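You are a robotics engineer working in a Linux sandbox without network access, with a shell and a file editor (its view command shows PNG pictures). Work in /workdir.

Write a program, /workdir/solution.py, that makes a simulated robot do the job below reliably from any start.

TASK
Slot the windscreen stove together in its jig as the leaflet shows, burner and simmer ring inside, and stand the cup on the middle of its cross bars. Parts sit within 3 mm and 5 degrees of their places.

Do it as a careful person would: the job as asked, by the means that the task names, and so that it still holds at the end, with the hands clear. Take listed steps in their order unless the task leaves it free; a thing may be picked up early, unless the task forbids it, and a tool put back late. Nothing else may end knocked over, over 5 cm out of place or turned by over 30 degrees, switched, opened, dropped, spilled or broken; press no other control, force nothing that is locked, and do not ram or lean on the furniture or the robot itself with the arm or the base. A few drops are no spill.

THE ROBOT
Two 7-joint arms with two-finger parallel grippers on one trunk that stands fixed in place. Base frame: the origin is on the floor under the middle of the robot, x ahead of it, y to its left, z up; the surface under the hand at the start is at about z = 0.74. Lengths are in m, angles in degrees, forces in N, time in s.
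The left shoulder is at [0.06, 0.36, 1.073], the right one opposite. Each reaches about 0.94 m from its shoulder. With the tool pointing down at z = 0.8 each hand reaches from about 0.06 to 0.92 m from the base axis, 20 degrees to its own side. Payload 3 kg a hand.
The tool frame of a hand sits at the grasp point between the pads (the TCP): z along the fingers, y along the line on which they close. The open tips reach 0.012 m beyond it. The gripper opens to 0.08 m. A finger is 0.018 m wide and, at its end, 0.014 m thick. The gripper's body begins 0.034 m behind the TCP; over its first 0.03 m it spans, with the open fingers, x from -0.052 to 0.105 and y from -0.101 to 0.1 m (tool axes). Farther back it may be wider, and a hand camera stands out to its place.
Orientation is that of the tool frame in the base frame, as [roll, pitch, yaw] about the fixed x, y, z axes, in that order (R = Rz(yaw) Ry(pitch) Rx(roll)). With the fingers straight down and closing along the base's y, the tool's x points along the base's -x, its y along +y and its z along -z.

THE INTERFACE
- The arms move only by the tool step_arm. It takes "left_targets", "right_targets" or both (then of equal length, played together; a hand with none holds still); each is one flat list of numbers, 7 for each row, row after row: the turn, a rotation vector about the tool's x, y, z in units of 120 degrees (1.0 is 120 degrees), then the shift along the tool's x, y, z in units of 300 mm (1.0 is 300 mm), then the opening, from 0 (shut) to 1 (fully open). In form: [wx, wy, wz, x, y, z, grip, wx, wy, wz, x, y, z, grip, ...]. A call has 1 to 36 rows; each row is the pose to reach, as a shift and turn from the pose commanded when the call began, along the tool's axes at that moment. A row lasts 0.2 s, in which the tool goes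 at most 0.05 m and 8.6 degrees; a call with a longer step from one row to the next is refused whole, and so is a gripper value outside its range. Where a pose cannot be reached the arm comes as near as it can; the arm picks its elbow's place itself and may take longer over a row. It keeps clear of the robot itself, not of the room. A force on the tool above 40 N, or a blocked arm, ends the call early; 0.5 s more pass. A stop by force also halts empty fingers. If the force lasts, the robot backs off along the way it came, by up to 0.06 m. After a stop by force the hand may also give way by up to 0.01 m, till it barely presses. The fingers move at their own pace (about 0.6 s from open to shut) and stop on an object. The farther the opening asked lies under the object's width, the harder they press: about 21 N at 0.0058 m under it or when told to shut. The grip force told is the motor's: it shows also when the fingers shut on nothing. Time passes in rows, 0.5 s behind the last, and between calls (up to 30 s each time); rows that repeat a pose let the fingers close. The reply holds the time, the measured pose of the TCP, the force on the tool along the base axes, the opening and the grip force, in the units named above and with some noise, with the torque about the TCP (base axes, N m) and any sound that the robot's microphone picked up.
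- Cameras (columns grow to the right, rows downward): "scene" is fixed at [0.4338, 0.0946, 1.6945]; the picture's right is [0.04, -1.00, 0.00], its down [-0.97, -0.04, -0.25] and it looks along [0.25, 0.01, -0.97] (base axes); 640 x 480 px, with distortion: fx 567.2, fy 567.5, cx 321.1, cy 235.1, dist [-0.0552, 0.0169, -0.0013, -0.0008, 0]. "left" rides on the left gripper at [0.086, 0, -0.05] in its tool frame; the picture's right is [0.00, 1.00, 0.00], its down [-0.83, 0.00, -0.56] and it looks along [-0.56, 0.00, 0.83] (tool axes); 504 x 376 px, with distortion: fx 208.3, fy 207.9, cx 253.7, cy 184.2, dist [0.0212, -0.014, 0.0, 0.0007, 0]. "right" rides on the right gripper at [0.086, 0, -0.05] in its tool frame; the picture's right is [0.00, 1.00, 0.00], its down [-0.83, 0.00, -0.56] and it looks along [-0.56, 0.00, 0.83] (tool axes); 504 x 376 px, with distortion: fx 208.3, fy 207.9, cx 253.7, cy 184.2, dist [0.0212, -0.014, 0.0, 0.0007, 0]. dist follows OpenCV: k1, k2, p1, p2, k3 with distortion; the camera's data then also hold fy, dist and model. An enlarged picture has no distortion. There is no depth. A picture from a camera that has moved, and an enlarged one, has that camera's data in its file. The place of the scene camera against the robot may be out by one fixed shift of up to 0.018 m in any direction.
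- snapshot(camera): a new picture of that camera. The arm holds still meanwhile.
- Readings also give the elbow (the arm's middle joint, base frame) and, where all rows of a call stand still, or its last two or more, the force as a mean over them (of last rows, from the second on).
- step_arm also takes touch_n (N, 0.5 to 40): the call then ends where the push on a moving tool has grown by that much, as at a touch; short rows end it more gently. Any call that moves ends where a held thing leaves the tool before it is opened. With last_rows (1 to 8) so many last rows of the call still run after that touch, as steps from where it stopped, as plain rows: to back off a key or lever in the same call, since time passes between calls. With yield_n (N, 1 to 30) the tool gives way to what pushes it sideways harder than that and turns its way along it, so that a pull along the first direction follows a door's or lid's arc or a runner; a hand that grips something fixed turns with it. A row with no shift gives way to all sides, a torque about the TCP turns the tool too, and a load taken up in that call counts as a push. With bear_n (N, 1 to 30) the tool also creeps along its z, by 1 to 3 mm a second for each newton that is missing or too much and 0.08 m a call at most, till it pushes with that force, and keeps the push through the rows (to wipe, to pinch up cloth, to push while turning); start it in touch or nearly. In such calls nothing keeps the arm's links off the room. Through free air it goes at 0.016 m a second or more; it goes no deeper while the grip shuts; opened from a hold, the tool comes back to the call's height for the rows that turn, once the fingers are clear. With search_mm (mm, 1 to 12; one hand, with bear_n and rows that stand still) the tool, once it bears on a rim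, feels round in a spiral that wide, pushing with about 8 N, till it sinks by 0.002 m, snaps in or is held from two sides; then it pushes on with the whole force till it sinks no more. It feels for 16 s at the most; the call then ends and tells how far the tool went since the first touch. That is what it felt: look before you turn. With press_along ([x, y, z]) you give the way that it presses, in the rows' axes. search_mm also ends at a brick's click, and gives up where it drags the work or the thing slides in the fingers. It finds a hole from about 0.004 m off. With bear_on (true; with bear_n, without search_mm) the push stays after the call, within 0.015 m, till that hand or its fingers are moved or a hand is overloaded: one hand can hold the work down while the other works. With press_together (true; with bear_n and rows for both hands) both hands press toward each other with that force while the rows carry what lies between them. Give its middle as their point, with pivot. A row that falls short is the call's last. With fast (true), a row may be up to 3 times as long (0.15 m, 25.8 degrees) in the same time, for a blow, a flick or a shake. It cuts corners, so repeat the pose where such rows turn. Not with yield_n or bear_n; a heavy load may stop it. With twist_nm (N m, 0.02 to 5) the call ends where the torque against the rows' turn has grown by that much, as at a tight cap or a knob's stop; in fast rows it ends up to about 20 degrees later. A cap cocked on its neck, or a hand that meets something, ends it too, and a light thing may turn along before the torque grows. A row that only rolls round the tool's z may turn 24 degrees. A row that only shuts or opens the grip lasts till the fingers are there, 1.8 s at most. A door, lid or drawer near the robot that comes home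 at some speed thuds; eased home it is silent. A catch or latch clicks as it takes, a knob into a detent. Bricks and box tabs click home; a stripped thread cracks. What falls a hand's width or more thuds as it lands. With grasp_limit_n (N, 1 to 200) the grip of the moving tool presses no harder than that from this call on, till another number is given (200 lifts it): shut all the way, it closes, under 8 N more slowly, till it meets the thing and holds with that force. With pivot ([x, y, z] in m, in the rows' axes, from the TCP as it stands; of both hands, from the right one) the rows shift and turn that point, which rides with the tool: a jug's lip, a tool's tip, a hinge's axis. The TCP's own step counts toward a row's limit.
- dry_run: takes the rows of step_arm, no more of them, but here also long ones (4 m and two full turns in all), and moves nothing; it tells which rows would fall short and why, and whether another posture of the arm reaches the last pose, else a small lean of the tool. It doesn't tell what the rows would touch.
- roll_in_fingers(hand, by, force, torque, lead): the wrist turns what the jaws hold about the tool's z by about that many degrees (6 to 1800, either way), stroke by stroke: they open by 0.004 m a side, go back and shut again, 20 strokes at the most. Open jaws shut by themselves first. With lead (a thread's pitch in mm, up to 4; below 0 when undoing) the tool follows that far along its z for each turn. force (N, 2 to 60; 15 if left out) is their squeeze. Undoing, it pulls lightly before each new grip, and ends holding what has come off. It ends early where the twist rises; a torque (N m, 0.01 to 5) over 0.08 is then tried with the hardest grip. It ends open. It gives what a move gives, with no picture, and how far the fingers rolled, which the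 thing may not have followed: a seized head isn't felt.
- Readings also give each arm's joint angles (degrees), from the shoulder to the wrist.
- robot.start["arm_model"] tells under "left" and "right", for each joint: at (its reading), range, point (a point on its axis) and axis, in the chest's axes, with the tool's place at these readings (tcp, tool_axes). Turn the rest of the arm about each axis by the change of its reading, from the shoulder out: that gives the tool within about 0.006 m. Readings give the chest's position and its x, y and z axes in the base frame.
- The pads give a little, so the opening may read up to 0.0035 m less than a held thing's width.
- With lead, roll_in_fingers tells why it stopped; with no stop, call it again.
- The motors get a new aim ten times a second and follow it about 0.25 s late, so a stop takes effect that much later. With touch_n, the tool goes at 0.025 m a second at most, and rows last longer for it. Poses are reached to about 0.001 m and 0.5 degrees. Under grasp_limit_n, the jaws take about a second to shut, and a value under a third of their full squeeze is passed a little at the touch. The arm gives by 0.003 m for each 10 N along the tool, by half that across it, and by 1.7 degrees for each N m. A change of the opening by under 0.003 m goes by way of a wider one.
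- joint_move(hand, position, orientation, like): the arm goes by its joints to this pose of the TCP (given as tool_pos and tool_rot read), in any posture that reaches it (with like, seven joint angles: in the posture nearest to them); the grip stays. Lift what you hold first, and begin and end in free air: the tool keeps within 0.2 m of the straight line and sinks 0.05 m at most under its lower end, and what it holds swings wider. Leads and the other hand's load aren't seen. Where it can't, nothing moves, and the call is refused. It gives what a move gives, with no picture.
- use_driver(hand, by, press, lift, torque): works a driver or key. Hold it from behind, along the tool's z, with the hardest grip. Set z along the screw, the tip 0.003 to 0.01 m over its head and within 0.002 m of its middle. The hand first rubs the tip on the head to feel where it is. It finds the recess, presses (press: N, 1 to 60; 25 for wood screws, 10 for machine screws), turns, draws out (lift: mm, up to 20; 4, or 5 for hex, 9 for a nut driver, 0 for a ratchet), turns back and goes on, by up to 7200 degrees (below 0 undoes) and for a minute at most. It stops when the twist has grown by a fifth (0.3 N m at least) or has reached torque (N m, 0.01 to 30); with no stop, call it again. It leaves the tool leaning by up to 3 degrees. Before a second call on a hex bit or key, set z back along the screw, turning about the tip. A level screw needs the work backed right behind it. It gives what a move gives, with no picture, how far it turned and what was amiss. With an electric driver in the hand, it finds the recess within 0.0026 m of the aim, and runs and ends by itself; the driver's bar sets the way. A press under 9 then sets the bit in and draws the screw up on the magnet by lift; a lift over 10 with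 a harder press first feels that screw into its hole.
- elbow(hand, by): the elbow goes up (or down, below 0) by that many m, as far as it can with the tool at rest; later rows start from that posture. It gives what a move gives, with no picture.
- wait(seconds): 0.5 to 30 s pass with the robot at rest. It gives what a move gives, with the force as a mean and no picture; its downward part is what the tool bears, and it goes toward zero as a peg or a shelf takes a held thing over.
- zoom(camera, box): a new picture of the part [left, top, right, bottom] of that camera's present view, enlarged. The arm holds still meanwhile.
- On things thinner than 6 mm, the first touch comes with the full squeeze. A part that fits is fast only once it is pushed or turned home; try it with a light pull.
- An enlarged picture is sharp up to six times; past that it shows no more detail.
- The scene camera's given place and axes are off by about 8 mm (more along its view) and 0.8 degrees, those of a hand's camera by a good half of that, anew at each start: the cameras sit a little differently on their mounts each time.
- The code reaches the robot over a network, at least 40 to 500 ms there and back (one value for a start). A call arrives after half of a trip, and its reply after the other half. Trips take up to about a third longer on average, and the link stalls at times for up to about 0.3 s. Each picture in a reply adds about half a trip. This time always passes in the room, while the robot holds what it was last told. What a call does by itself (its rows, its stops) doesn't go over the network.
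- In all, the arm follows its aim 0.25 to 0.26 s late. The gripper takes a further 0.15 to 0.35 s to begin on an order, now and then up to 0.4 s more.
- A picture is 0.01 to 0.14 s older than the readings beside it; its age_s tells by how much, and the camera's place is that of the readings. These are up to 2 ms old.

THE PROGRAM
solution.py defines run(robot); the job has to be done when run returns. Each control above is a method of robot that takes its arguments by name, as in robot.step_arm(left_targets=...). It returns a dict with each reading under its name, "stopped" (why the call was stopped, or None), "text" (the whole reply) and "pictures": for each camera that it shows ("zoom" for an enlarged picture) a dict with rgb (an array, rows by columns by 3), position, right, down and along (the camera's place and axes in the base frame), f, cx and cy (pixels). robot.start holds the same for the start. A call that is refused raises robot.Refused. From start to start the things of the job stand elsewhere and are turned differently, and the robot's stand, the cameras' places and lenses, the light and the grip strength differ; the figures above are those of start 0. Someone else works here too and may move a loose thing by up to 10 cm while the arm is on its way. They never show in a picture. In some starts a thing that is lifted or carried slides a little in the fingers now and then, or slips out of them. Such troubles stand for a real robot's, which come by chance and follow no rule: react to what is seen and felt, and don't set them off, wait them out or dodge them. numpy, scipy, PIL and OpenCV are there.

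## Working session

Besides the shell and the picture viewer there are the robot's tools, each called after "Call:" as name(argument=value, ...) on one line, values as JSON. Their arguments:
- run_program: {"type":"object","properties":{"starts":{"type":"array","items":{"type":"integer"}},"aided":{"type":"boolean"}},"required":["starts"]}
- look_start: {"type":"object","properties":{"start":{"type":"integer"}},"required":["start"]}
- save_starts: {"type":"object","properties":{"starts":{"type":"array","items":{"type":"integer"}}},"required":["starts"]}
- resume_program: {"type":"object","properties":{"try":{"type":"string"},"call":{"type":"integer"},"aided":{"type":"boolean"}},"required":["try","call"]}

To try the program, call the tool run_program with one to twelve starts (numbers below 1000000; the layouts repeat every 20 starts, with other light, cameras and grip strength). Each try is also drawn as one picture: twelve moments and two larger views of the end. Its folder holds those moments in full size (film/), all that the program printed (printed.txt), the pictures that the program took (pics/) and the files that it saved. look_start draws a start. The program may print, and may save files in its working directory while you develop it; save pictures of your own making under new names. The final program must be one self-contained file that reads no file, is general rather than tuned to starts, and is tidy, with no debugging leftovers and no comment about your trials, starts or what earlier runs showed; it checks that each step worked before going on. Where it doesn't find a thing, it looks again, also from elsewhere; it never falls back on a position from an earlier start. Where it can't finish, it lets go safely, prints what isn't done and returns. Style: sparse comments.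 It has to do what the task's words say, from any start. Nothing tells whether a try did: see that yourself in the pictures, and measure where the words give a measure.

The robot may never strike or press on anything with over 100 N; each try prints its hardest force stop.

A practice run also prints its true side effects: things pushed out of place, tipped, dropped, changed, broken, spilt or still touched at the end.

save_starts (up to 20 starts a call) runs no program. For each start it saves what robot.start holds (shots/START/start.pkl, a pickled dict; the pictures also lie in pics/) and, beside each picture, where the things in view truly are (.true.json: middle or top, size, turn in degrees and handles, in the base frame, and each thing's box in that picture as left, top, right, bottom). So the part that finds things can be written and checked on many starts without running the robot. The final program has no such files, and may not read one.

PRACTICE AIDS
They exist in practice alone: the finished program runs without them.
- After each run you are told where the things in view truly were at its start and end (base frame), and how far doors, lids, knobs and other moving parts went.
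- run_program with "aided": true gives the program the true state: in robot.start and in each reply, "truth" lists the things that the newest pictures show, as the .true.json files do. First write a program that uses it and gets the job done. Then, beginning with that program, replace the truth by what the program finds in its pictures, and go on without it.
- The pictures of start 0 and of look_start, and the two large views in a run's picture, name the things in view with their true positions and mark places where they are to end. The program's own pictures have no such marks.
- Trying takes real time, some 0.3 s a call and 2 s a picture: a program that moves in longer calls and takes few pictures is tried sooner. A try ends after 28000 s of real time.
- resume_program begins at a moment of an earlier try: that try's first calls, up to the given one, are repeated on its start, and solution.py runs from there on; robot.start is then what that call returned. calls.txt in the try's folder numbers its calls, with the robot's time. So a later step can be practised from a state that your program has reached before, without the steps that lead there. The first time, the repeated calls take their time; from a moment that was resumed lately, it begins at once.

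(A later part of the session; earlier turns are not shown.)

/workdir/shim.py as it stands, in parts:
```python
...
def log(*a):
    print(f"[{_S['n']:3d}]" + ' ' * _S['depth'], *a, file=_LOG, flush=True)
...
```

Call:
run_program(starts=[42,38,31,32,33,34,43,44,45,46,47,48], aided=true)

```text
start 42: the program ran to its end; ended at 1067 s after 530 calls; force stops 0; side effects: none; picture: runs/021_start42/film.png
truly, at the start (base frame, m): blue jet burner middle [0.851, -0.028, 0.762], turned -84.0 degrees; brass simmer ring middle [0.546, 0.065, 0.755], turned -1.0 degrees; silver side wall middle [0.755, 0.161, 0.784], turned 0.0 degrees; silver side wall middle [0.755, 0.211, 0.784], turned 0.0 degrees; black end wall middle [0.755, 0.259, 0.784], turned 0.0 degrees; black end wall middle [0.755, -0.081, 0.784], turned 0.0 degrees; brass cross bar middle [0.755, -0.13, 0.764], turned 0.0 degrees; red cross bar middle [0.755, -0.18, 0.764], turned 0.0 degrees; orange banded cup middle [0.744, -0.243, 0.778], turned 24.0 degrees; red lead middle [0.634, 0.46, 0.743]; red plug middle [0.752, 0.43, 0.746], turned -90.0 degrees; stove floor plate middle [0.695, 0.04, 0.76], turned -90.0 degrees; slot stove project board middle [0.695, 0.04, 0.752], turned -90.0 degrees; red plug middle [0.752, 0.49, 0.746], turned -90.0 degrees; grey lead middle [0.634, 0.6, 0.742]; grey plug middle [0.751, 0.57, 0.745], turned -90.0 degrees
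truly, at the end (base frame, m): blue jet burner middle [0.695, 0.04, 0.77], turned -129.0 degrees; brass simmer ring middle [0.695, 0.04, 0.781], turned -69.0 degrees; silver side wall middle [0.695, -0.006, 0.787], turned 0.0 degrees; silver side wall middle [0.695, 0.086, 0.787], turned 180.0 degrees; black end wall middle [0.741, 0.04, 0.787], turned -90.0 degrees; black end wall middle [0.649, 0.04, 0.787], turned 90.0 degrees; brass cross bar middle [0.695, 0.04, 0.819], turned 90.0 degrees; red cross bar middle [0.695, 0.04, 0.819], turned 0.0 degrees; orange banded cup middle [0.696, 0.04, 0.862], turned 14.0 degrees; red lead middle [0.634, 0.46, 0.743]; grey lead middle [0.634, 0.6, 0.742]

start 38: the program ran to its end; ended at 636 s after 330 calls; force stops 0; side effects: none; picture: runs/021_start38/film.png
truly, at the start (base frame, m): blue jet burner middle [0.637, -0.061, 0.767], turned 156.0 degrees; brass simmer ring middle [0.873, -0.026, 0.758], turned 101.0 degrees; silver side wall middle [0.805, 0.111, 0.784], turned 0.0 degrees; silver side wall middle [0.805, 0.161, 0.784], turned 0.0 degrees; black end wall middle [0.805, 0.209, 0.784], turned 0.0 degrees; black end wall middle [0.805, -0.131, 0.784], turned 0.0 degrees; brass cross bar middle [0.805, -0.18, 0.764], turned 0.0 degrees; red cross bar middle [0.805, -0.23, 0.764], turned 0.0 degrees; orange banded cup middle [0.677, -0.232, 0.783], turned 34.0 degrees; stove floor plate middle [0.745, -0.01, 0.76], turned -90.0 degrees; red lead middle [0.684, 0.41, 0.743]; slot stove project board middle [0.745, -0.01, 0.752], turned -90.0 degrees; red plug middle [0.802, 0.38, 0.746], turned -90.0 degrees; red plug middle [0.802, 0.44, 0.746], turned -90.0 degrees; grey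 lead middle [0.684, 0.55, 0.742]; grey plug middle [0.801, 0.52, 0.745], turned -90.0 degrees
truly, at the end (base frame, m): blue jet burner middle [0.746, -0.009, 0.77], turned 155.0 degrees; brass simmer ring middle [0.746, -0.009, 0.781], turned 85.0 degrees; silver side wall middle [0.748, -0.078, 0.764], turned 0.0 degrees; silver side wall middle [0.805, 0.161, 0.784], turned 0.0 degrees; black end wall middle [0.805, 0.209, 0.784], turned 0.0 degrees; black end wall middle [0.805, -0.131, 0.784], turned 0.0 degrees; brass cross bar middle [0.805, -0.18, 0.764], turned 0.0 degrees; red cross bar middle [0.805, -0.23, 0.764], turned 0.0 degrees; orange banded cup middle [0.677, -0.232, 0.783], turned 34.0 degrees
Stopped because there is no way to take the first side wall. Not in place: first side wall, second side wall, first end wall, second end wall, brass cross bar, red cross bar, cup

start 31: the program ran to its end; ended at 1365 s after 644 calls; force stops 0; side effects: none; picture: runs/021_start31/film.png
truly, at the start (base frame, m): blue jet burner middle [0.79, 0.264, 0.763], turned 82.0 degrees; brass simmer ring middle [0.648, 0.269, 0.753], turned -19.0 degrees; silver side wall middle [0.755, 0.111, 0.784], turned 0.0 degrees; silver side wall middle [0.755, 0.161, 0.784], turned 0.0 degrees; black end wall middle [0.755, 0.209, 0.784], turned 0.0 degrees; black end wall middle [0.755, -0.131, 0.784], turned 0.0 degrees; brass cross bar middle [0.755, -0.18, 0.764], turned 0.0 degrees; red cross bar middle [0.755, -0.23, 0.764], turned 0.0 degrees; orange banded cup middle [0.633, 0.104, 0.783], turned 20.0 degrees; red lead middle [0.634, 0.41, 0.743]; red plug middle [0.752, 0.38, 0.746], turned -90.0 degrees; red plug middle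 [0.752, 0.44, 0.746], turned -90.0 degrees; grey lead middle [0.634, 0.55, 0.742]; grey plug middle [0.751, 0.52, 0.745], turned -90.0 degrees; stove floor plate middle [0.695, -0.01, 0.76], turned -90.0 degrees; slot stove project board middle [0.695, -0.01, 0.752], turned -90.0 degrees
truly, at the end (base frame, m): blue jet burner middle [0.695, -0.009, 0.77], turned -23.0 degrees; brass simmer ring middle [0.695, -0.009, 0.781], turned -1.0 degrees; silver side wall middle [0.696, -0.056, 0.787], turned 0.0 degrees; silver side wall middle [0.695, 0.037, 0.787], turned -180.0 degrees; black end wall middle [0.649, -0.01, 0.787], turned -90.0 degrees; black end wall middle [0.741, -0.01, 0.787], turned 90.0 degrees; brass cross bar middle [0.696, -0.009, 0.819], turned 90.0 degrees; red cross bar middle [0.695, -0.009, 0.819], turned 0.0 degrees; orange banded cup middle [0.695, -0.01, 0.862], turned 3.0 degrees; red lead middle [0.634, 0.41, 0.743]; grey lead middle [0.634, 0.55, 0.742]

start 32: the program ran to its end; ended at 518 s after 313 calls; force stops 0; side effects: none; picture: runs/021_start32/film.png
truly, at the start (base frame, m): blue jet burner middle [0.526, 0.277, 0.767], turned -6.0 degrees; brass simmer ring middle [0.53, 0.016, 0.758], turned 92.0 degrees; silver side wall middle [0.705, 0.211, 0.784], turned 0.0 degrees; silver side wall middle [0.705, 0.261, 0.784], turned 0.0 degrees; black end wall middle [0.705, 0.309, 0.784], turned 0.0 degrees; black end wall middle [0.705, -0.031, 0.784], turned 0.0 degrees; brass cross bar middle [0.705, -0.08, 0.764], turned 0.0 degrees; red cross bar middle [0.705, -0.13, 0.764], turned 0.0 degrees; orange banded cup middle [0.65, -0.196, 0.777], turned -27.0 degrees; windscreen stove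 leaflet middle [0.919, 0.041, 0.873], turned -91.0 degrees; stove floor plate middle [0.645, 0.09, 0.76], turned -90.0 degrees; slot stove project board middle [0.645, 0.09, 0.752], turned -90.0 degrees; yellow match box middle [0.895, -0.325, 0.748], turned -75.0 degrees; red plug middle [0.702, 0.48, 0.746], turned -90.0 degrees; red lead middle [0.584, 0.51, 0.743]; spool of copper wire middle [0.985, -0.29, 0.764], turned -76.0 degrees
truly, at the end (base frame, m): blue jet burner middle [0.645, 0.09, 0.77], turned -52.0 degrees; brass simmer ring middle [0.645, 0.089, 0.781], turned 45.0 degrees; silver side wall middle [0.644, 0.044, 0.787], turned 0.0 degrees; silver side wall middle [0.645, 0.136, 0.787], turned 0.0 degrees; black end wall middle [0.691, 0.09, 0.787], turned -90.0 degrees; black end wall middle [0.599, 0.091, 0.787], turned 90.0 degrees; brass cross bar middle [0.644, 0.09, 0.819], turned 90.0 degrees; red cross bar middle [0.644, 0.091, 0.819], turned 0.0 degrees; orange banded cup middle [0.645, 0.09, 0.862], turned -30.0 degrees; red lead middle [0.584, 0.51, 0.743]; grey lead middle [0.584, 0.65, 0.742]

start 33: the program ran to its end; ended at 1585 s after 734 calls; force stops 0; side effects: none; picture: runs/021_start33/film.png
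truly, at the start (base frame, m): blue jet burner middle [0.478, 0.018, 0.755], turned 46.0 degrees; brass simmer ring middle [0.699, 0.298, 0.746], turned 113.0 degrees; silver side wall middle [0.705, 0.111, 0.784], turned 0.0 degrees; silver side wall middle [0.705, 0.161, 0.784], turned 0.0 degrees; black end wall middle [0.705, 0.209, 0.784], turned 0.0 degrees; black end wall middle [0.705, -0.131, 0.784], turned 0.0 degrees; brass cross bar middle [0.705, -0.18, 0.764], turned 0.0 degrees; red cross bar middle [0.705, -0.23, 0.764], turned 0.0 degrees; orange banded cup middle [0.541, -0.186, 0.783], turned 89.0 degrees; red lead middle [0.584, 0.41, 0.743]; red plug middle [0.702, 0.38, 0.746], turned -90.0 degrees; red plug middle [0.702, 0.44, 0.746], turned -90.0 degrees; stove floor plate middle [0.645, -0.01, 0.76], turned -90.0 degrees; slot stove project board middle [0.645, -0.01, 0.752], turned -90.0 degrees; grey plug middle [0.701, 0.52, 0.745], turned -90.0 degrees; grey lead middle [0.584, 0.55, 0.742]
truly, at the end (base frame, m): silver side wall middle [0.624, -0.053, 0.787], turned -3.0 degrees; silver side wall middle [0.629, 0.039, 0.787], turned -3.0 degrees; black end wall middle [0.58, -0.004, 0.787], turned -93.0 degrees; red cross bar middle [0.626, -0.006, 0.819], turned -4.0 degrees; orange banded cup middle [0.585, -0.024, 0.851], turned 62.0 degrees; red lead middle [0.584, 0.41, 0.743]; grey lead middle [0.584, 0.55, 0.742]
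Traceback (most recent call last):
  File "solution.py", line 1811, in run
    try: _run(robot)
         ~~~~^^^^^^^
  File "solution.py", line 1668, in run
    job.work()
    ~~~~~~~~^^
  File "solution.py", line 1654, in work
    self.recover(failed, tries[failed])
    ~~~~~~~~~~~~^^^^^^^^^^^^^^^^^^^^^^^
  File "solution.py", line 1805, in _recover2
    if time.time() - _S['t0'] > 2400: raise RuntimeError('time cap')
                                      ^^^^^^^^^^^^^^^^^^^^^^^^^^^^^^
RuntimeError: time cap

start 34: the program ran to its end; ended at 726 s after 362 calls; force stops 0; side effects: none; picture: runs/021_start34/film.png
truly, at the start (base frame, m): blue jet burner middle [0.567, 0.062, 0.755], turned 54.0 degrees; brass simmer ring middle [0.667, 0.052, 0.758], turned -95.0 degrees; silver side wall middle [0.805, 0.061, 0.784], turned 0.0 degrees; silver side wall middle [0.805, 0.111, 0.784], turned 0.0 degrees; black end wall middle [0.805, 0.159, 0.784], turned 0.0 degrees; black end wall middle [0.805, -0.181, 0.784], turned 0.0 degrees; brass cross bar middle [0.805, -0.23, 0.764], turned 0.0 degrees; red cross bar middle [0.805, -0.28, 0.764], turned 0.0 degrees; orange banded cup middle [0.686, -0.22, 0.783], turned 126.0 degrees; red lead middle [0.684, 0.36, 0.743]; stove floor plate middle [0.745, -0.06, 0.76], turned -90.0 degrees; slot stove project board middle [0.745, -0.06, 0.752], turned -90.0 degrees; red plug middle [0.802, 0.33, 0.746], turned -90.0 degrees; red plug middle [0.802, 0.39, 0.746], turned -90.0 degrees
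truly, at the end (base frame, m): blue jet burner middle [0.745, -0.06, 0.77], turned 80.0 degrees; brass simmer ring middle [0.744, -0.059, 0.781], turned -103.0 degrees; silver side wall middle [0.745, -0.106, 0.787], turned 0.0 degrees; silver side wall middle [0.745, -0.014, 0.787], turned 0.0 degrees; black end wall middle [0.699, -0.06, 0.787], turned -90.0 degrees; black end wall middle [0.791, -0.06, 0.787], turned 90.0 degrees; brass cross bar middle [0.745, -0.06, 0.819], turned 90.0 degrees; red cross bar middle [0.745, -0.06, 0.819], turned 0.0 degrees; orange banded cup middle [0.745, -0.059, 0.862], turned 102.0 degrees

start 43: the program ran to its end; ended at 547 s after 314 calls; force stops 0; side effects: none; picture: runs/021_start43/film.png
truly, at the start (base frame, m): blue jet burner middle [0.519, -0.129, 0.755], turned 169.0 degrees; brass simmer ring middle [0.65, 0.274, 0.746], turned -19.0 degrees; silver side wall middle [0.755, 0.061, 0.784], turned 0.0 degrees; silver side wall middle [0.755, 0.111, 0.784], turned 0.0 degrees; black end wall middle [0.755, 0.159, 0.784], turned 0.0 degrees; black end wall middle [0.755, -0.181, 0.784], turned 0.0 degrees; brass cross bar middle [0.755, -0.23, 0.764], turned 0.0 degrees; red cross bar middle [0.755, -0.28, 0.764], turned 0.0 degrees; orange banded cup middle [0.54, -0.006, 0.779], turned -39.0 degrees; red lead middle [0.634, 0.36, 0.743]; stove floor plate middle [0.695, -0.06, 0.76], turned -90.0 degrees; slot stove project board middle [0.695, -0.06, 0.752], turned -90.0 degrees; red plug middle [0.752, 0.33, 0.746], turned -90.0 degrees
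truly, at the end (base frame, m): blue jet burner middle [0.695, -0.06, 0.77], turned -157.0 degrees; brass simmer ring middle [0.695, -0.059, 0.781], turned -61.0 degrees; silver side wall middle [0.695, -0.106, 0.787], turned 0.0 degrees; silver side wall middle [0.695, -0.014, 0.787], turned 0.0 degrees; black end wall middle [0.649, -0.06, 0.787], turned -90.0 degrees; black end wall middle [0.741, -0.06, 0.787], turned -90.0 degrees; brass cross bar middle [0.694, -0.06, 0.819], turned 90.0 degrees; red cross bar middle [0.695, -0.06, 0.819], turned 0.0 degrees; orange banded cup middle [0.696, -0.06, 0.862], turned -57.0 degrees; grey lead middle [0.634, 0.5, 0.742]; red lead middle [0.634, 0.36, 0.743]

start 44: the program ran to its end; ended at 1350 s after 756 calls; force stops 0; side effects: none; picture: runs/021_start44/film.png
truly, at the start (base frame, m): blue jet burner middle [0.829, -0.151, 0.767], turned 100.0 degrees; brass simmer ring middle [0.668, 0.235, 0.746], turned 106.0 degrees; silver side wall middle [0.755, 0.011, 0.784], turned 0.0 degrees; silver side wall middle [0.755, 0.061, 0.784], turned 0.0 degrees; black end wall middle [0.755, 0.109, 0.784], turned 0.0 degrees; black end wall middle [0.755, -0.231, 0.784], turned 0.0 degrees; brass cross bar middle [0.755, -0.28, 0.764], turned 0.0 degrees; red cross bar middle [0.755, -0.33, 0.764], turned 0.0 degrees; orange banded cup middle [0.739, -0.429, 0.771], turned 128.0 degrees; stove floor plate middle [0.695, -0.11, 0.76], turned -90.0 degrees; slot stove project board middle [0.695, -0.11, 0.752], turned -90.0 degrees; red lead middle [0.634, 0.31, 0.743]; red plug middle [0.752, 0.28, 0.746], turned -90.0 degrees; red plug middle [0.752, 0.34, 0.746], turned -90.0 degrees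; grey lead middle [0.634, 0.45, 0.742]
truly, at the end (base frame, m): blue jet burner middle [0.695, -0.109, 0.77], turned 143.0 degrees; brass simmer ring middle [0.695, -0.108, 0.781], turned 129.0 degrees; silver side wall middle [0.694, -0.156, 0.787], turned 0.0 degrees; silver side wall middle [0.694, -0.064, 0.787], turned 0.0 degrees; black end wall middle [0.648, -0.109, 0.787], turned -90.0 degrees; black end wall middle [0.576, 0.122, 0.753], turned -140.0 degrees; brass cross bar middle [0.76, -0.125, 0.762], turned 18.0 degrees; red cross bar middle [0.755, -0.33, 0.764], turned 0.0 degrees; orange banded cup middle [0.739, -0.429, 0.771], turned 128.0 degrees; grey lead middle [0.634, 0.45, 0.742]; red lead middle [0.634, 0.31, 0.743]
Traceback (most recent call last):
  File "solution.py", line 1811, in run
    try: _run(robot)
         ~~~~^^^^^^^
  File "solution.py", line 1668, in run
    job.work()
    ~~~~~~~~^^
  File "solution.py", line 1654, in work
    self.recover(failed, tries[failed])
    ~~~~~~~~~~~~^^^^^^^^^^^^^^^^^^^^^^^
  File "solution.py", line 1805, in _recover2
    if time.time() - _S['t0'] > 2400: raise RuntimeError('time cap')
                                      ^^^^^^^^^^^^^^^^^^^^^^^^^^^^^^
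RuntimeError: time cap

start 45: the program ran to its end; ended at 514 s after 276 calls; force stops 0; side effects: none; picture: runs/021_start45/film.png
truly, at the start (base frame, m): blue jet burner middle [0.632, 0.12, 0.767], turned 86.0 degrees; brass simmer ring middle [0.601, 0.215, 0.757], turned 116.0 degrees; silver side wall middle [0.805, 0.161, 0.784], turned 0.0 degrees; silver side wall middle [0.805, 0.211, 0.784], turned 0.0 degrees; black end wall middle [0.805, 0.259, 0.784], turned 0.0 degrees; black end wall middle [0.805, -0.081, 0.784], turned 0.0 degrees; brass cross bar middle [0.805, -0.13, 0.764], turned 0.0 degrees; red cross bar middle [0.805, -0.18, 0.764], turned 0.0 degrees; orange banded cup middle [0.782, -0.273, 0.771], turned -83.0 degrees; red lead middle [0.684, 0.46, 0.743]; red plug middle [0.802, 0.43, 0.746], turned -90.0 degrees; red plug middle [0.802, 0.49, 0.746], turned -90.0 degrees; grey lead middle [0.684, 0.6, 0.742]; stove floor plate middle [0.745, 0.04, 0.76], turned -90.0 degrees
truly, at the end (base frame, m): blue jet burner middle [0.745, 0.04, 0.77], turned 78.0 degrees; brass simmer ring middle [0.746, 0.04, 0.781], turned 52.0 degrees; silver side wall middle [0.744, -0.006, 0.787], turned 0.0 degrees; silver side wall middle [0.744, 0.086, 0.787], turned 0.0 degrees; black end wall middle [0.791, 0.04, 0.787], turned -90.0 degrees; black end wall middle [0.698, 0.041, 0.787], turned 90.0 degrees; brass cross bar middle [0.744, 0.041, 0.819], turned 90.0 degrees; red cross bar middle [0.745, 0.04, 0.819], turned 0.0 degrees; orange banded cup middle [0.744, 0.041, 0.862], turned -101.0 degrees

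start 46: the program ran to its end; ended at 589 s after 300 calls; force stops 0; side effects: none; picture: runs/021_start46/film.png
truly, at the start (base frame, m): blue jet burner middle [0.472, -0.147, 0.755], turned -173.0 degrees; brass simmer ring middle [0.765, -0.045, 0.758], turned 129.0 degrees; silver side wall middle [0.705, 0.061, 0.784], turned 0.0 degrees; silver side wall middle [0.705, 0.111, 0.784], turned 0.0 degrees; black end wall middle [0.705, 0.159, 0.784], turned 0.0 degrees; black end wall middle [0.705, -0.181, 0.784], turned 0.0 degrees; brass cross bar middle [0.705, -0.23, 0.764], turned 0.0 degrees; red cross bar middle [0.705, -0.28, 0.764], turned 0.0 degrees; orange banded cup middle [0.491, -0.037, 0.78], turned -134.0 degrees; stove floor plate middle [0.645, -0.06, 0.76], turned -90.0 degrees; slot stove project board middle [0.645, -0.06, 0.752], turned -90.0 degrees; red lead middle [0.584, 0.36, 0.743]; red plug middle [0.702, 0.33, 0.746], turned -90.0 degrees; red plug middle [0.702, 0.39, 0.746], turned -90.0 degrees; grey lead middle [0.584, 0.5, 0.742]
truly, at the end (base frame, m): blue jet burner middle [0.645, -0.059, 0.77], turned -135.0 degrees; brass simmer ring middle [0.644, -0.059, 0.781], turned 155.0 degrees; silver side wall middle [0.646, -0.105, 0.787], turned 0.0 degrees; silver side wall middle [0.646, -0.013, 0.787], turned 0.0 degrees; black end wall middle [0.6, -0.059, 0.787], turned -90.0 degrees; black end wall middle [0.692, -0.06, 0.787], turned 90.0 degrees; brass cross bar middle [0.646, -0.06, 0.819], turned 90.0 degrees; red cross bar middle [0.645, -0.06, 0.819], turned 0.0 degrees; orange banded cup middle [0.645, -0.06, 0.862], turned -157.0 degrees; grey lead middle [0.584, 0.5, 0.742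]; red lead middle [0.584, 0.36, 0.743]

start 47: the program ran to its end; ended at 962 s after 395 calls; force stops 0; side effects: none; picture: runs/021_start47/film.png
truly, at the start (base frame, m): blue jet burner middle [0.728, 0.352, 0.755], turned 66.0 degrees; brass simmer ring middle [0.451, -0.012, 0.746], turned -54.0 degrees; silver side wall middle [0.705, 0.161, 0.784], turned 0.0 degrees; silver side wall middle [0.705, 0.211, 0.784], turned 0.0 degrees; black end wall middle [0.705, 0.259, 0.784], turned 0.0 degrees; black end wall middle [0.705, -0.081, 0.784], turned 0.0 degrees; brass cross bar middle [0.705, -0.13, 0.764], turned 0.0 degrees; red cross bar middle [0.705, -0.18, 0.764], turned 0.0 degrees; orange banded cup middle [0.472, 0.143, 0.776], turned 58.0 degrees; red lead middle [0.584, 0.46, 0.743]; red plug middle [0.702, 0.43, 0.746], turned -90.0 degrees; red plug middle [0.702, 0.49, 0.746], turned -90.0 degrees; grey lead middle [0.584, 0.6, 0.742]; stove floor plate middle [0.645, 0.04, 0.76], turned -90.0 degrees; slot stove project board middle [0.645, 0.04, 0.752], turned -90.0 degrees; grey plug middle [0.701, 0.57, 0.745], turned -90.0 degrees
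truly, at the end (base frame, m): blue jet burner middle [0.646, 0.041, 0.77], turned -3.0 degrees; brass simmer ring middle [0.646, 0.041, 0.781], turned -94.0 degrees; silver side wall middle [0.644, -0.005, 0.787], turned 0.0 degrees; silver side wall middle [0.644, 0.087, 0.787], turned 0.0 degrees; black end wall middle [0.691, 0.041, 0.787], turned -90.0 degrees; black end wall middle [0.599, 0.041, 0.787], turned 90.0 degrees; brass cross bar middle [0.644, 0.041, 0.819], turned 90.0 degrees; red cross bar middle [0.645, 0.041, 0.819], turned 0.0 degrees; orange banded cup middle [0.645, 0.039, 0.862], turned 59.0 degrees; red lead middle [0.584, 0.46, 0.743]; grey lead middle [0.584, 0.6, 0.742]

start 48: the program ran to its end; ended at 510 s after 310 calls; force stops 0; side effects: none; picture: runs/021_start48/film.png
truly, at the start (base frame, m): blue jet burner middle [0.768, -0.041, 0.767], turned 122.0 degrees; brass simmer ring middle [0.52, -0.119, 0.758], turned 103.0 degrees; silver side wall middle [0.705, 0.061, 0.784], turned 0.0 degrees; silver side wall middle [0.705, 0.111, 0.784], turned 0.0 degrees; black end wall middle [0.705, 0.159, 0.784], turned 0.0 degrees; black end wall middle [0.705, -0.181, 0.784], turned 0.0 degrees; brass cross bar middle [0.705, -0.23, 0.764], turned 0.0 degrees; red cross bar middle [0.705, -0.28, 0.764], turned 0.0 degrees; orange banded cup middle [0.598, 0.127, 0.783], turned 95.0 degrees; red lead middle [0.584, 0.36, 0.743]; stove floor plate middle [0.645, -0.06, 0.76], turned -90.0 degrees; slot stove project board middle [0.645, -0.06, 0.752], turned -90.0 degrees; red plug middle [0.702, 0.33, 0.746], turned -90.0 degrees; red plug middle [0.702, 0.39, 0.746], turned -90.0 degrees; grey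 lead middle [0.584, 0.5, 0.742]; grey plug middle [0.701, 0.47, 0.745], turned -90.0 degrees
truly, at the end (base frame, m): blue jet burner middle [0.645, -0.059, 0.77], turned 143.0 degrees; brass simmer ring middle [0.646, -0.059, 0.781], turned 125.0 degrees; silver side wall middle [0.645, -0.106, 0.787], turned 0.0 degrees; silver side wall middle [0.645, -0.014, 0.787], turned 0.0 degrees; black end wall middle [0.599, -0.06, 0.787], turned -90.0 degrees; black end wall middle [0.691, -0.06, 0.787], turned 90.0 degrees; brass cross bar middle [0.646, -0.06, 0.819], turned 90.0 degrees; red cross bar middle [0.645, -0.06, 0.819], turned 0.0 degrees; orange banded cup middle [0.645, -0.06, 0.862], turned 65.0 degrees; grey lead middle [0.584, 0.5, 0.742]; red lead middle [0.584, 0.36, 0.743]
```

```bash
cd /workdir; cat > lg.sh <<'E'
#!/bin/bash
# lg.sh run from-pattern lines
awk -v p="$2" '$0~p{f=1} f' runs/$1/log.txt | grep -v -E "fit[0-9]+ study|home |search |\] *study [a-z]|suits|settle" | sed -e 's/ real [0-9]*//' -e 's/  */ /g' | head -${3:-40} | cut -c1-${4:-150}
E
chmod +x lg.sh; for s in 42 38 31 32 33 34 43 44 45 46 47 48; do echo $s $(grep -E "FORCED" runs/021_start$s/log.txt | cut -c1-60) $(tail -1 runs/021_start$s/log.txt | cut -c1-60); grep TROUBLE runs/021_start$s/log.txt | grep -v forced| sed -e 's/  */ /g' | cut -c1-100 | head -8; done; ./lg.sh 021_start38 FORCED 24
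```

```text
42 [385] FORCED DROP cup at [48.4 -288.6 108.8 -71.6 139.2 30 [530] END real 1545 sim 1066.5 setbacks 8 []
[114] TROUBLE the left arm stopped: stopped in row 8 (left hand): the held thing left the tool; the 
[149] TROUBLE the left arm stopped: it fell short [0.0802, 0.0799]
[170] TROUBLE the left arm stopped: it fell short [0.0802, 0.0799]
[190] TROUBLE the left arm stopped: it fell short [0.0802, 0.0799]
[211] TROUBLE the left arm stopped: it fell short [0.0802, 0.0799]
[232] TROUBLE the left arm stopped: it fell short [0.0802, 0.0799]
[253] TROUBLE the left arm stopped: it fell short [0.0802, 0.0799]
38 [ 93] FORCED DROP first side wall at [-9.2 -16.7 169.3 0.0 [330] END real 821 sim 635.4 setbacks 15 ['first side wall',
[120] TROUBLE there is no way to take the first side wall [0.0797, 0.0798]
[135] TROUBLE there is no way to take the first side wall [0.0797, 0.0798]
[149] TROUBLE there is no way to take the first side wall [0.0797, 0.0798]
[163] TROUBLE there is no way to take the first side wall [0.0797, 0.0798]
[181] TROUBLE there is no way to take the first side wall [0.0797, 0.0798]
[200] TROUBLE there is no way to take the first side wall [0.0797, 0.0798]
[215] TROUBLE there is no way to take the first side wall [0.0797, 0.0798]
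[230] TROUBLE there is no way to take the first side wall [0.0797, 0.0798]
31 [113] FORCED DROP second side wall at [61.2 168.8 117.6 -0. [644] END real 2058 sim 1364.5 setbacks 10 []
[194] TROUBLE there is no way to take the second side wall [0.0798, 0.0798]
[217] TROUBLE the left hand met something: stopped in row 11 (left hand): the force on the tool chan
[245] TROUBLE the left hand met something: stopped in row 11 (left hand): the force on the tool chan
[280] TROUBLE the left hand met something: stopped in row 12 (left hand): the force on the tool chan
[304] TROUBLE the left hand met something: stopped in row 12 (left hand): the force on the tool chan
[339] TROUBLE the left hand met something: stopped in row 12 (left hand): the force on the tool chan
[363] TROUBLE the left hand met something: stopped in row 11 (left hand): the force on the tool chan
[398] TROUBLE the left hand met something: stopped in row 12 (left hand): the force on the tool chan
32 [ 75] FORCED DROP simmer ring at [-39.1 -25.8 119.4 -86.0 - [313] END real 928 sim 518.2 setbacks 1 []
33 [231] FORCED DROP cup at [-14.4 -30.3 169.2 -104.6 146.5 -0 [734] END real 2485 sim 1585.0 setbacks 13 ['red cross bar',
[294] TROUBLE the red cross bar is no longer where it was [0.0796, 0.0173]
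[308] TROUBLE the red cross bar is no longer where it was [0.0796, 0.0185]
[340] TROUBLE the red cross bar is no longer where it was [0.0796, 0.0181]
[344] TROUBLE the right arm stopped: it fell short [0.0796, 0.0798]
[495] TROUBLE there is no way to take the red cross bar [0.0796, 0.0795]
[562] TROUBLE there is no way to take the red cross bar [0.0796, 0.0795]
[589] TROUBLE there is no way to take the red cross bar [0.0796, 0.0795]
[617] TROUBLE there is no way to take the red cross bar [0.0796, 0.0795]
34 [216] FORCED DROP red cross bar at [24.4 -158.7 129.4 0.0 - [362] END real 1046 sim 725.5 setbacks 2 []
[262] TROUBLE the red cross bar is no longer where it was [0.08, 0.0]
43 [161] FORCED DROP second end wall at [56.9 -91.0 169.5 -34. [314] END real 832 sim 546.5 setbacks 1 []
44 [203] FORCED DROP brass cross bar at [16.7 -42.7 130.3 99.6 [756] END real 2728 sim 1350.2 setbacks 8 ['second end wall'
[269] TROUBLE there is no way to take the brass cross bar [0.08, 0.08]
[343] TROUBLE the second end wall does not go in [0.08, 0.0018]
[394] TROUBLE the second end wall does not go in [0.08, 0.0018]
[455] TROUBLE there is no way to take the simmer ring [0.08, 0.0797]
[598] TROUBLE the second end wall does not go in [0.08, 0.0016]
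[642] TROUBLE the second end wall does not go in [0.08, 0.0016]
[741] TROUBLE the second end wall does not go in [0.0798, 0.0022]
45 [ 39] FORCED DROP burner at [-114.8 81.2 101.8 46.0 166.8 - [276] END real 768 sim 513.8 setbacks 1 []
46 [204] FORCED DROP red cross bar at [48.3 -126.0 129.5 0.2 - [300] END real 869 sim 588.9 setbacks 1 []
47 [ 43] FORCED DROP burner at [49.9 184.2 135.3 -135.5 -95.1 [395] END real 2006 sim 962.2 setbacks 2 []
[106] TROUBLE there is no way to take the burner [0.08, 0.08]
48 [130] FORCED DROP first end wall at [-37.7 16.3 169.2 -118. [310] END real 825 sim 510.0 setbacks 1 []
[ 93] FORCED DROP first side wall at [-9.2 -16.7 169.3 0.0 165.3 -0.1]
[ 94] TRUTH blue jet burner [1.0 0.6 17.9] 0 155.0
[ 94] TRUTH brass simmer ring [1.0 0.6 28.9] 0 85.0
[ 94] TRUTH silver side wall [4.7 -61.4 15.9] 111 -5.0
[ 95] TRUTH silver side wall [2.7 -68.4 11.9] 109 0.0
[ 95] TROUBLE forced drop [0.0001, 0.0798]
[ 95] recover first side wall t 166.3
[101] fit36 follow_board 0.77 m271 0.82/1025 0.72/841 d [-0.2 1.2 -0.2 0.0 0.0 0.1] mid [-0.2 1.2 -0.2 0.0 0.0 0.1]
[101] follow_board -> [745.0 -9.7 752.1 -0.0 0.0 0.2]
[107] study -> [2.9 -68.8 11.4 110.0 0.2 -0.2]
[111] study -> [2.3 -68.8 11.6 109.5 0.0 -0.0]
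[115] study -> [0.7 0.6 29.0 -0.1 0.9 153.0]
[115] build_in first side wall t 202.4
[120] study -> [2.6 -68.8 11.6 109.6 0.1 -0.2]
[120] choose -> None
[120] drag first side wall t 212.5
[120] TROUBLE there is no way to take the first side wall [0.0797, 0.0798]
[120] recover first side wall t 212.5
[126] fit45 follow_board 0.90 m352 0.86/995 0.97/516 d [-0.2 1.5 -0.5 0.1 0.1 0.0] mid [-0.2 1.5 -0.5 0.1 0.1 0.0]
[126] follow_board -> [745.0 -9.7 752.1 -0.0 0.0 0.2]
[130] study -> [0.6 0.6 28.9 0.9 -0.3 153.0]
[130] build_in first side wall t 231.1
[135] study -> [2.4 -68.7 11.7 110.1 0.3 -0.2]
[135] choose -> None
```

```bash
cd /workdir; ./lg.sh 021_start42 "build_in burner" 52 230
```

```text
[ 26] build_in burner t 50.7
[ 30] study -> [156.0 -67.4 10.7 19.4 14.8 105.6]
[ 32] choose -> right h195 lean 24 span 48 n2 tip [0.0 0.0 -13.6] z [-0.0 -0.7 -0.7] cost 12.0
[ 35] fit39 confirm 0.92 m79 0.90/216 d [-0.2 -0.1 -1.0 -0.9 -0.0 0.0] mid [155.6 -67.6 9.7 18.8 14.0 105.7]
[ 37] grip -> right width 47.5 of 48.0
[ 38] TRUTH blue jet burner [155.2 -67.9 28.2] 20 -84.0
[ 39] TRUTH blue jet burner [154.2 -67.9 28.2] 20 -84.0
[ 40] TRUTH blue jet burner [1.1 -0.1 48.1] 1 -128.0
[ 41] TRUTH blue jet burner [2.1 -0.1 48.1] 1 -128.0
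[ 44] fit40 measure 0.94 m83 0.27/15 0.97/178 d [-1.0 -0.1 -0.0 -0.1 1.6 -0.1] mid [1.2 0.4 47.8 -1.5 -0.7 63.2]
[ 45] TRUTH blue jet burner [0.1 -0.1 26.1] 1 -128.0
[ 46] step_arm right 11 {'touch_n': 6} F [-0.5, -1.1, 2.2] w 0.0475 t 97.0 []
[ 46] TRUTH blue jet burner [0.1 -0.1 18.1] 0 -128.0
[ 46] lower -> gap 0.06 off [0.2 0.1 0.1 -0.2 -0.1 -0.3]
[ 47] TRUTH blue jet burner [1.1 0.9 18.1] 0 -128.0
[ 51] fit41 inspect 0.92 m168 0.88/249 0.94/216 d [0.3 0.1 0.2 0.3 -1.0 0.0] mid [0.0 0.5 18.2 0.6 -0.9 62.7]
[ 51] build_in simmer ring t 102.2
[ 56] study -> [-149.5 25.4 3.4 14.2 -16.8 -75.2]
[ 57] choose -> left h-4 lean 20 span 54 n2 tip [0.0 0.0 -9.5] z [0.0 0.0 -1.0] cost 1.8
[ 60] fit43 confirm 0.86 m81 0.85/280 d [0.2 -0.4 -0.2 -0.5 -0.4 0.0] mid [-149.7 25.1 3.1 13.6 -16.8 -75.3]
[ 62] TRUTH brass simmer ring [-149.9 25.8 4.1] 22 -1.0
[ 62] grip -> left width 53.6 of 54.0
[ 63] TRUTH brass simmer ring [-149.9 24.8 20.1] 22 -1.0
[ 64] TRUTH brass simmer ring [-148.9 24.8 20.1] 22 -1.0
[ 65] TRUTH brass simmer ring [0.1 -0.1 66.1] 2 -69.0
[ 66] TRUTH brass simmer ring [0.1 0.9 65.1] 2 -69.0
[ 69] fit44 measure 0.88 m145 0.85/267 0.89/198 d [-0.2 -0.4 -0.1 -0.9 -1.2 -0.0] mid [0.4 0.7 65.2 1.5 -1.5 -143.8]
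[ 70] TRUTH brass simmer ring [-0.9 0.9 45.1] 1 -69.0
[ 71] TRUTH brass simmer ring [0.1 -0.1 44.1] 1 -69.0
[ 72] step_arm left 16 {'touch_n': 6} F [-0.8, -0.4, 2.6] w 0.0536 t 146.6 []
[ 72] TRUTH blue jet burner [0.1 0.9 18.1] 0 -128.0
[ 72] TRUTH brass simmer ring [0.1 0.9 29.1] 1 -69.0
[ 72] lower -> gap -0.35 off [-0.6 -0.3 -0.3 -0.1 0.1 -0.2]
[ 73] TRUTH brass simmer ring [0.1 0.9 29.1] 0 -69.0
[ 77] fit45 inspect 0.82 m132 0.62/254 0.99/240 d [0.3 -0.0 -0.0 0.2 -0.7 0.0] mid [-0.0 0.7 28.6 -0.8 -0.3 -144.2]
[ 77] build_in first side wall t 151.5
[ 81] study -> [59.8 121.1 32.1 -2.1 -0.0 -0.1]
[ 83] choose -> left h-0 lean 0 span 2 n2 tip [0.0 0.0 -28.0] z [0.0 0.0 -1.0] cost 1.7
[ 85] fit47 confirm 0.82 m57 0.82/364 d [-0.3 0.2 -0.1 -2.4 0.0 -0.1] mid [59.6 121.5 32.0 -2.4 -0.0 -0.1]
[ 87] TRUTH silver side wall [59.9 120.0 32.2] 0 0.0
[ 87] TRUTH stove floor plate [0.1 0.9 8.1] 0 -90.0
[ 87] grip -> left width 1.6 of 2.0
[ 88] TRUTH silver side wall [60.9 121.0 47.2] 0 0.0
[ 90] TRUTH silver side wall [1.1 -45.1 81.1] 0 0.0
[ 93] TRUTH silver side wall [0.1 -45.1 81.1] 0 0.0
[ 94] fit48 measure 0.94 m165 0.94/228 0.94/329 d [0.2 -0.1 0.3 0.2 0.1 0.0] mid [0.5 -45.0 80.7 -0.3 -0.1 -0.4]
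[ 95] TRUTH silver side wall [0.1 -46.1 57.1] 0 0.0
[ 96] TRUTH brass simmer ring [0.1 -0.1 29.1] 0 -69.0
[ 96] TRUTH silver side wall [0.1 -46.1 35.1] 0 0.0
[ 96] lower -> gap -0.57 off [-0.1 -0.3 -0.6 -0.2 0.0 0.1]
[ 97] TRUTH silver side wall [0.1 -45.1 35.1] 2 0.0
[101] fit49 inspect 0.87 m179 0.76/394 0.94/443 d [-0.3 1.3 0.6 -2.1 0.0 -0.0] mid [-0.4 -44.9 35.0 -2.3 0.1 0.1]
```

```bash
cd /workdir; ./lg.sh 021_start31 "FORCED" 46 170;  echo; ./lg.sh 021_start33 "FORCED" 34 170
```

```text
[113] FORCED DROP second side wall at [61.2 168.8 117.6 -0.3 180.0 -0.0]
[114] TRUTH silver side wall [59.7 185.7 12.1] 90 0.0
[114] TRUTH black end wall [59.7 221.7 31.1] 3 0.0
[115] TROUBLE forced drop [0.0, 0.0798]
[115] recover second side wall t 185.8
[125] fit46 follow_board 0.88 m310 0.82/715 0.94/696 d [0.1 -1.0 -0.7 -0.0 -0.0 0.0] mid [0.1 -1.0 -0.7 -0.0 -0.0 0.0]
[125] follow_board -> [695.0 -9.6 752.8 0.0 0.0 -0.1]
[131] study -> [59.9 185.2 13.4 -0.6 -127.4 -126.7]
[135] study -> [59.8 185.0 13.1 -0.0 -127.3 -127.2]
[140] study -> [0.6 -46.6 34.5 1.3 0.1 -0.0]
[145] study -> [0.1 0.5 28.7 -0.7 0.4 -108.1]
[145] build_in second side wall t 240.7
[149] study -> [60.0 185.1 13.2 -0.1 -127.3 -127.1]
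[149] choose -> None
[149] drag second side wall t 247.6
[154] fit54 confirm 0.97 m33 0.97/82 d [-0.0 -0.1 0.1 -0.1 -0.0 -0.1] mid [60.0 185.2 13.2 0.0 127.2 127.3]
[155] step_arm left 32 {'touch_n': 2.5} F [0.2, -0.2, 1.8] w 0.0 t 266.8 ['stopped in row 28 (left hand): touch']
[155] TRUTH silver side wall [59.7 184.7 12.1] 90 0.0
[156] BEAR t: 274.2 | left_tool_pos: [0.5882, 0.1741, 0.7687] | left_tool_rot: [180.0, 0.3, 75.2] | left_ft_force: [0.5, -0.3, 2.9] | left_moment: [-0.14, 0.04, 0.05] | l
[156] step_arm left 34 {'bear_n': 3, 'press_along': [-0.003490651415223732, 0.0034906301489806813, 0.9999878153526973]} F [0.5, -0.3, 2.9] w 0.0 t 274.2 []
[156] TRUTH silver side wall [6.7 183.6 8.1] 90 0.0
[156] TRUTH orange banded cup [-120.2 109.4 30.1] 0 20.0
[161] study -> [6.6 183.3 9.6 -9.2 122.8 123.3]
[161] choose -> None
[161] drag second side wall t 283.1
[165] fit64 confirm 0.85 m54 0.84/211 d [0.3 -0.3 0.1 -0.1 -0.2 -0.0] mid [6.5 183.4 9.4 -9.0 122.5 123.4]
[166] step_arm left 31 {'touch_n': 2.5} F [0.1, 0.2, -0.4] w 0.0003 t 301.8 ['stopped in row 26 (left hand): touch']
[166] TRUTH silver side wall [6.7 183.6 12.1] 90 0.0
[167] BEAR t: 307.1 | left_tool_pos: [0.6598, 0.1729, 0.7687] | left_tool_rot: [-179.9, 0.0, 89.9] | left_ft_force: [0.5, 0.4, 0.4] | left_moment: [0.0, -0.02, 0.02] | le
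[167] TRUTH silver side wall [-25.3 183.5 0.1] 90 0.0
[172] study -> [-25.6 182.7 1.0 0.4 -127.1 -127.2]
[172] choose -> None
[172] drag second side wall t 314.5
[176] fit72 confirm 0.98 m62 0.97/201 d [-0.2 -0.1 0.6 -0.1 -0.1 0.0] mid [-25.4 183.3 1.0 0.3 -127.0 -127.3]
[177] step_arm left 32 {'touch_n': 2.5} F [-0.3, 0.4, 0.9] w 0.0 t 332.0 ['stopped in row 27 (left hand): touch']
[177] TRUTH silver side wall [-25.3 182.5 0.1] 90 0.0
[178] BEAR t: 335.2 | left_tool_pos: [0.6352, 0.1737, 0.7678] | left_tool_rot: [179.8, 13.8, 60.1] | left_ft_force: [0.9, -0.1, 2.7] | left_moment: [0.02, -0.03, -0.01] |
[178] step_arm left 13 {'bear_n': 3, 'press_along': [0.23853345757858085, -0.0016949482058225412, 0.9711328007879183]} F [0.9, -0.1, 2.7] w 0.0 t 335.2 []
[178] TRUTH silver side wall [-47.3 181.5 0.1] 90 0.0
[183] study -> [-47.3 181.7 1.4 0.2 -127.7 -126.4]
[183] choose -> None
[183] drag second side wall t 344.0
[187] fit76 confirm 0.92 m127 0.92/428 d [-0.1 -0.3 0.0 -0.6 -0.1 -0.1] mid [-47.1 181.7 1.4 0.2 -127.1 -127.2]
[188] step_arm left 32 {'touch_n': 2.5} F [-0.4, 0.0, -0.3] w 0.0 t 362.5 ['stopped in row 28 (left hand): touch']
[189] BEAR t: 367.3 | left_tool_pos: [0.6058, 0.2138, 0.7662] | left_tool_rot: [179.9, 0.2, 60.0] | left_ft_force: [-0.5, -0.5, 3.4] | left_moment: [0.04, -0.01, -0.05] |
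[189] step_arm left 21 {'bear_n': 3, 'press_along': [0.00523596383141958, -1.222980050563649e-16, 0.9999862922474269]} F [-0.5, -0.5, 3.4] w 0.0 t 367.3 []

[231] FORCED DROP cup at [-14.4 -30.3 169.2 -104.6 146.5 -0.3]
[232] TRUTH black end wall [-46.0 -0.1 35.1] 1 -90.0
[232] TRUTH brass cross bar [1.0 0.8 67.1] 1 90.0
[232] TRUTH red cross bar [0.0 0.8 67.1] 3 0.0
[232] TRUTH orange banded cup [-41.0 -19.1 100.1] 61 66.0
[233] TROUBLE forced drop [0.0796, 0.0002]
[233] recover cup t 372.5
[243] fit60 follow_board 0.91 m349 0.85/728 0.97/768 d [0.5 -0.0 -0.8 -0.0 0.1 0.0] mid [0.5 -0.0 -0.8 -0.0 0.1 0.0]
[243] follow_board -> [645.0 -9.8 751.9 -0.0 -0.0 0.1]
[250] study -> False
[254] study -> False
[260] study -> [-41.6 -19.2 99.8 35.6 -65.2 -112.3]
[264] study -> [-41.6 -19.3 99.9 35.2 -65.1 -112.6]
[269] study -> [1.6 -10.9 59.2 5.2 -5.4 174.4]
[272] study -> [0.4 0.9 67.3 0.7 0.5 90.0]
[277] study -> [46.4 0.1 34.1 0.2 0.3 90.1]
[281] study -> [-46.1 -0.0 34.8 0.1 0.1 -89.6]
[286] study -> [0.9 0.2 28.5 1.3 -0.1 90.0]
[286] build_in red cross bar t 465.6
[290] study -> [1.8 -7.2 58.9 6.5 -0.8 175.0]
[292] choose -> right h175 lean 19 span 2 n2 tip [-16.0 0.0 -13.5] z [0.3 0.0 -1.0] cost 5.2
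[294] fit101 confirm 0.17 m-41 0.16/126 d [0.0 0.7 -0.0 -0.3 -0.0 -0.1] mid [1.8 -7.8 58.8 6.5 -0.8 174.8]
[294] TROUBLE the red cross bar is no longer where it was [0.0796, 0.0173]
[294] recover red cross bar t 488.8
[300] fit102 follow_board 0.92 m357 0.86/732 0.98/757 d [0.4 -0.3 -0.8 -0.0 0.1 -0.0] mid [0.4 -0.3 -0.8 -0.0 0.1 -0.0]
[300] follow_board -> [645.0 -9.8 751.9 -0.0 -0.0 0.1]
[300] build_in red cross bar t 499.4
[304] study -> [-1.0 -6.9 59.6 7.5 -1.2 175.4]
[306] choose -> right h176 lean 13 span 2 n2 tip [-29.0 0.0 -13.5] z [0.1 0.0 -1.0] cost 4.9
[308] fit112 confirm 0.26 m-23 0.23/114 d [0.0 0.7 0.0 0.1 0.0 -0.0] mid [-1.0 -7.4 59.6 7.5 -0.1 175.3]
[308] TROUBLE the red cross bar is no longer where it was [0.0796, 0.0185]
[308] recover red cross bar t 523.4
[314] fit113 follow_board 0.92 m354 0.86/720 0.97/778 d [0.5 -0.4 -0.6 -0.0 0.1 -0.0] mid [0.5 -0.4 -0.6 -0.0 0.1 -0.0]
[314] follow_board -> [645.0 -9.8 751.9 -0.0 -0.0 0.1]
```

```bash
cd /workdir; ./lg.sh 021_start42 "^.10[2-9]" 30 260 | grep -v TRUTH;  grep -n "^\[11[2-9]\|^\[12.\].*TRUTH" runs/021_start42/log.txt | grep TRUTH | head; grep -n -A3 "home" runs/021_start42/log.txt | grep home | sed -n 1,8p; ./lg.sh 021_start42 "^.25[4-9]" 14 200 | grep -v TRUTH; echo; ./lg.sh 021_start31 "^.19[0-9]" 24 220
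```

```text
[105] study -> [60.1 171.4 31.9 -2.0 0.0 -0.1]
[106] choose -> left h-0 lean 0 span 2 n2 tip [0.0 0.0 -28.0] z [0.0 0.0 -1.0] cost 1.4
[108] fit51 confirm 0.83 m65 0.82/394 d [-0.2 0.4 -0.2 -1.9 -0.1 0.1] mid [59.9 171.8 31.6 -1.9 -0.0 -0.0]
[111] grip -> left width 1.9 of 2.0
[114] step_arm left 10 {} F [-0.4, -1.2, -0.6] w 0.0 t 212.3 ['stopped in row 8 (left hand): the held thing left the tool; the commanded pose is now the measured one']
[114] TROUBLE the left arm stopped: stopped in row 8 (left hand): the held thing left the tool; the commanded pose is now the measured one [0.0, 0.0799]
[114] recover second side wall t 212.3
[124] fit52 follow_board 0.87 m319 0.82/969 0.94/589 d [0.0 0.2 0.6 -0.0 0.0 0.1] mid [0.0 0.2 0.6 -0.0 0.0 0.1]
[124] follow_board -> [694.9 40.1 751.9 -0.0 0.0 -0.1]
[130] study -> [104.4 113.4 9.4 84.6 -10.2 -30.3]
[134] study -> [104.0 113.6 9.6 85.1 -10.3 -30.2]
[138] study -> [-0.1 -45.0 35.1 -2.2 0.0 0.0]
[143] study -> [0.4 0.6 28.7 -0.0 0.9 -144.2]
[143] build_in second side wall t 267.5
[147] study -> [104.1 114.1 9.5 85.0 -10.3 -30.1]
[148] choose -> left h-26 lean 12 span 64 n1 tip [-18.0 -3.1 -32.2] z [-0.0 -1.0 -0.1] cost 6.7
[149] step_arm left 14 {} F [0.5, 0.6, 0.4] w 0.0802 t 296.0 ['left hand out of reach, approached as far as the arm can: row 11 (row 11: the arm is stretched; short by 0.005 m and 2.0 degrees)']
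[149] TROUBLE the left arm stopped: it fell short [0.0802, 0.0799]
[149] recover second side wall t 296.0
[151] step_arm left 7 {} F [-0.6, 0.1, 0.1] w 0.0802 t 298.4 ['left hand out of reach, approached as far as the arm can: row 1 (row 1: the arm is stretched; short by 0.007 m and 0.0 degrees)']
[155] fit62 follow_board 0.87 m350 0.83/1057 0.93/620 d [-1.0 0.2 0.6 -0.1 0.1 0.0] mid [-1.0 0.2 0.6 -0.1 0.1 0.0]
[155] follow_board -> [694.9 40.1 751.9 -0.0 0.0 -0.1]
[159] study -> [0.1 -45.1 35.2 -1.8 0.1 0.3]
[164] study -> [0.7 0.6 28.5 0.0 0.9 -144.2]
[164] build_in second side wall t 323.6
105:[112]     TRUTH silver side wall [59.9 172.0 46.2] 0 0.0
106:[113]     TRUTH silver side wall [59.9 171.0 46.2] 0 0.0
109:[114]     TRUTH silver side wall [103.9 114.1 9.2] 84 -27.0
112:[115]     TRUTH black end wall [60.2 -121.0 32.1] 3 0.0
2:[  1] home right [ -0.4 -44.4 -13.4 159.  -10.4  65.  -25.6]
3:[ 10] home left [-41.7 -47.8  24.8 159.   19.7  67.3 -52.3]
37:[ 31]  home left [-142.7   62.1  134.8  157.1  -39.8   79.2    1.1]
55:[ 52]   home right [-26.1 -43.2  10.5 159.2   7.9  63.8 -42.1]
80:[ 82]  home right [-25.2 -43.9   9.8 159.3   7.6  64.6 -41.5]
113:[118]  home left [-48.7 -50.   31.5 158.3  25.3  69.  -56.6]
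114:[122]  home right [-24.1 -44.5   8.6 159.8   6.9  64.6 -41. ]
132:[141]   home right [-142.    62.3  134.5  156.1  -39.9   79.9    0.9]
[255] step_arm left 7 {} F [-0.2, -0.5, -0.7] w 0.0802 t 572.6 ['left hand out of reach, approached as far as the arm can: row 1 (row 1: the arm is stretched; short by 0.007 m and 0.0 degrees)']
[259] fit82 follow_board 0.86 m325 0.82/1030 0.91/591 d [-0.5 0.3 0.2 -0.0 0.1 0.1] mid [-0.5 0.3 0.2 -0.0 0.1 0.1]
[259] follow_board -> [694.9 40.1 751.9 -0.0 0.0 -0.1]
[263] study -> [0.2 -45.3 35.0 -2.5 -0.0 0.0]
[267] study -> [0.5 0.4 28.7 -0.3 0.2 -144.2]
[267] build_in second side wall t 594.1
[271] study -> [104.0 113.6 9.5 85.0 -10.4 -30.3]
[272] choose -> left h-27 lean 12 span 64 n1 tip [-18.0 -3.1 -32.2] z [-0.0 -1.0 -0.1] cost 6.7
[275] fit86 confirm 0.88 m116 0.87/430 d [-0.1 0.0 -0.7 0.1 0.1 -0.1] mid [104.3 114.2 9.4 85.1 -10.2 -30.3]
[278] grip -> left width 62.5 of 63.9
[279] hand_over t 635.9

[194] study -> [-75.4 211.2 0.9 0.3 127.1 127.1]
[194] TROUBLE there is no way to take the second side wall [0.0798, 0.0798]
[194] recover second side wall t 375.1
[200] fit82 follow_board 0.84 m269 0.77/719 0.90/699 d [-0.0 -0.5 -0.2 0.0 0.0 0.1] mid [-0.0 -0.5 -0.2 0.0 0.0 0.1]
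[200] follow_board -> [695.0 -9.6 752.8 0.0 0.0 -0.1]
[204] study -> [0.7 -46.9 34.7 1.0 0.1 0.0]
[208] study -> [-0.1 0.7 29.1 -0.6 0.3 -108.1]
[208] build_in second side wall t 397.0
[212] study -> [-75.0 211.1 1.2 0.6 127.4 126.7]
[213] choose -> left h-1 lean 10 span 64 n1 tip [41.0 2.6 -32.0] z [-0.2 -1.0 0.0] cost 5.7
[216] fit94 confirm 1.00 m112 1.00/335 d [0.4 -0.2 0.1 -0.3 0.1 0.1] mid [-75.5 211.2 1.2 0.5 127.1 127.2]
[217] step_arm left 11 {'touch_n': 6} F [0.8, 0.6, 1.0] w 0.0798 t 443.6 ['stopped in row 11 (left hand): touch']
[217] TRUTH orange banded cup [-119.2 108.4 30.1] 0 20.0
[217] TROUBLE the left hand met something: stopped in row 11 (left hand): the force on the tool changed by as much as was asked; the commanded pose now lies on the row's line, as far along as the tool got [0.0798, 0.0798
[217] recover second side wall t 443.6
[218] TRUTH orange banded cup [-118.2 107.4 30.1] 0 21.0
[219] TRUTH orange banded cup [-118.2 108.4 30.1] 0 21.0
[227] fit95 follow_board 0.86 m284 0.79/716 0.94/691 d [-0.2 -1.0 -0.4 -0.0 0.0 0.1] mid [-0.2 -1.0 -0.4 -0.0 0.0 0.1]
[227] follow_board -> [695.0 -9.6 752.8 0.0 0.0 -0.1]
[231] study -> [-0.1 -47.0 35.2 1.2 0.2 0.0]
[236] study -> [0.0 0.7 28.8 0.0 1.0 -108.1]
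[236] build_in second side wall t 477.5
[240] study -> [-75.3 211.1 1.3 0.4 127.3 126.9]
[241] choose -> left h-0 lean 10 span 64 n1 tip [41.0 2.7 -32.0] z [-0.2 -1.0 0.0] cost 5.6
```

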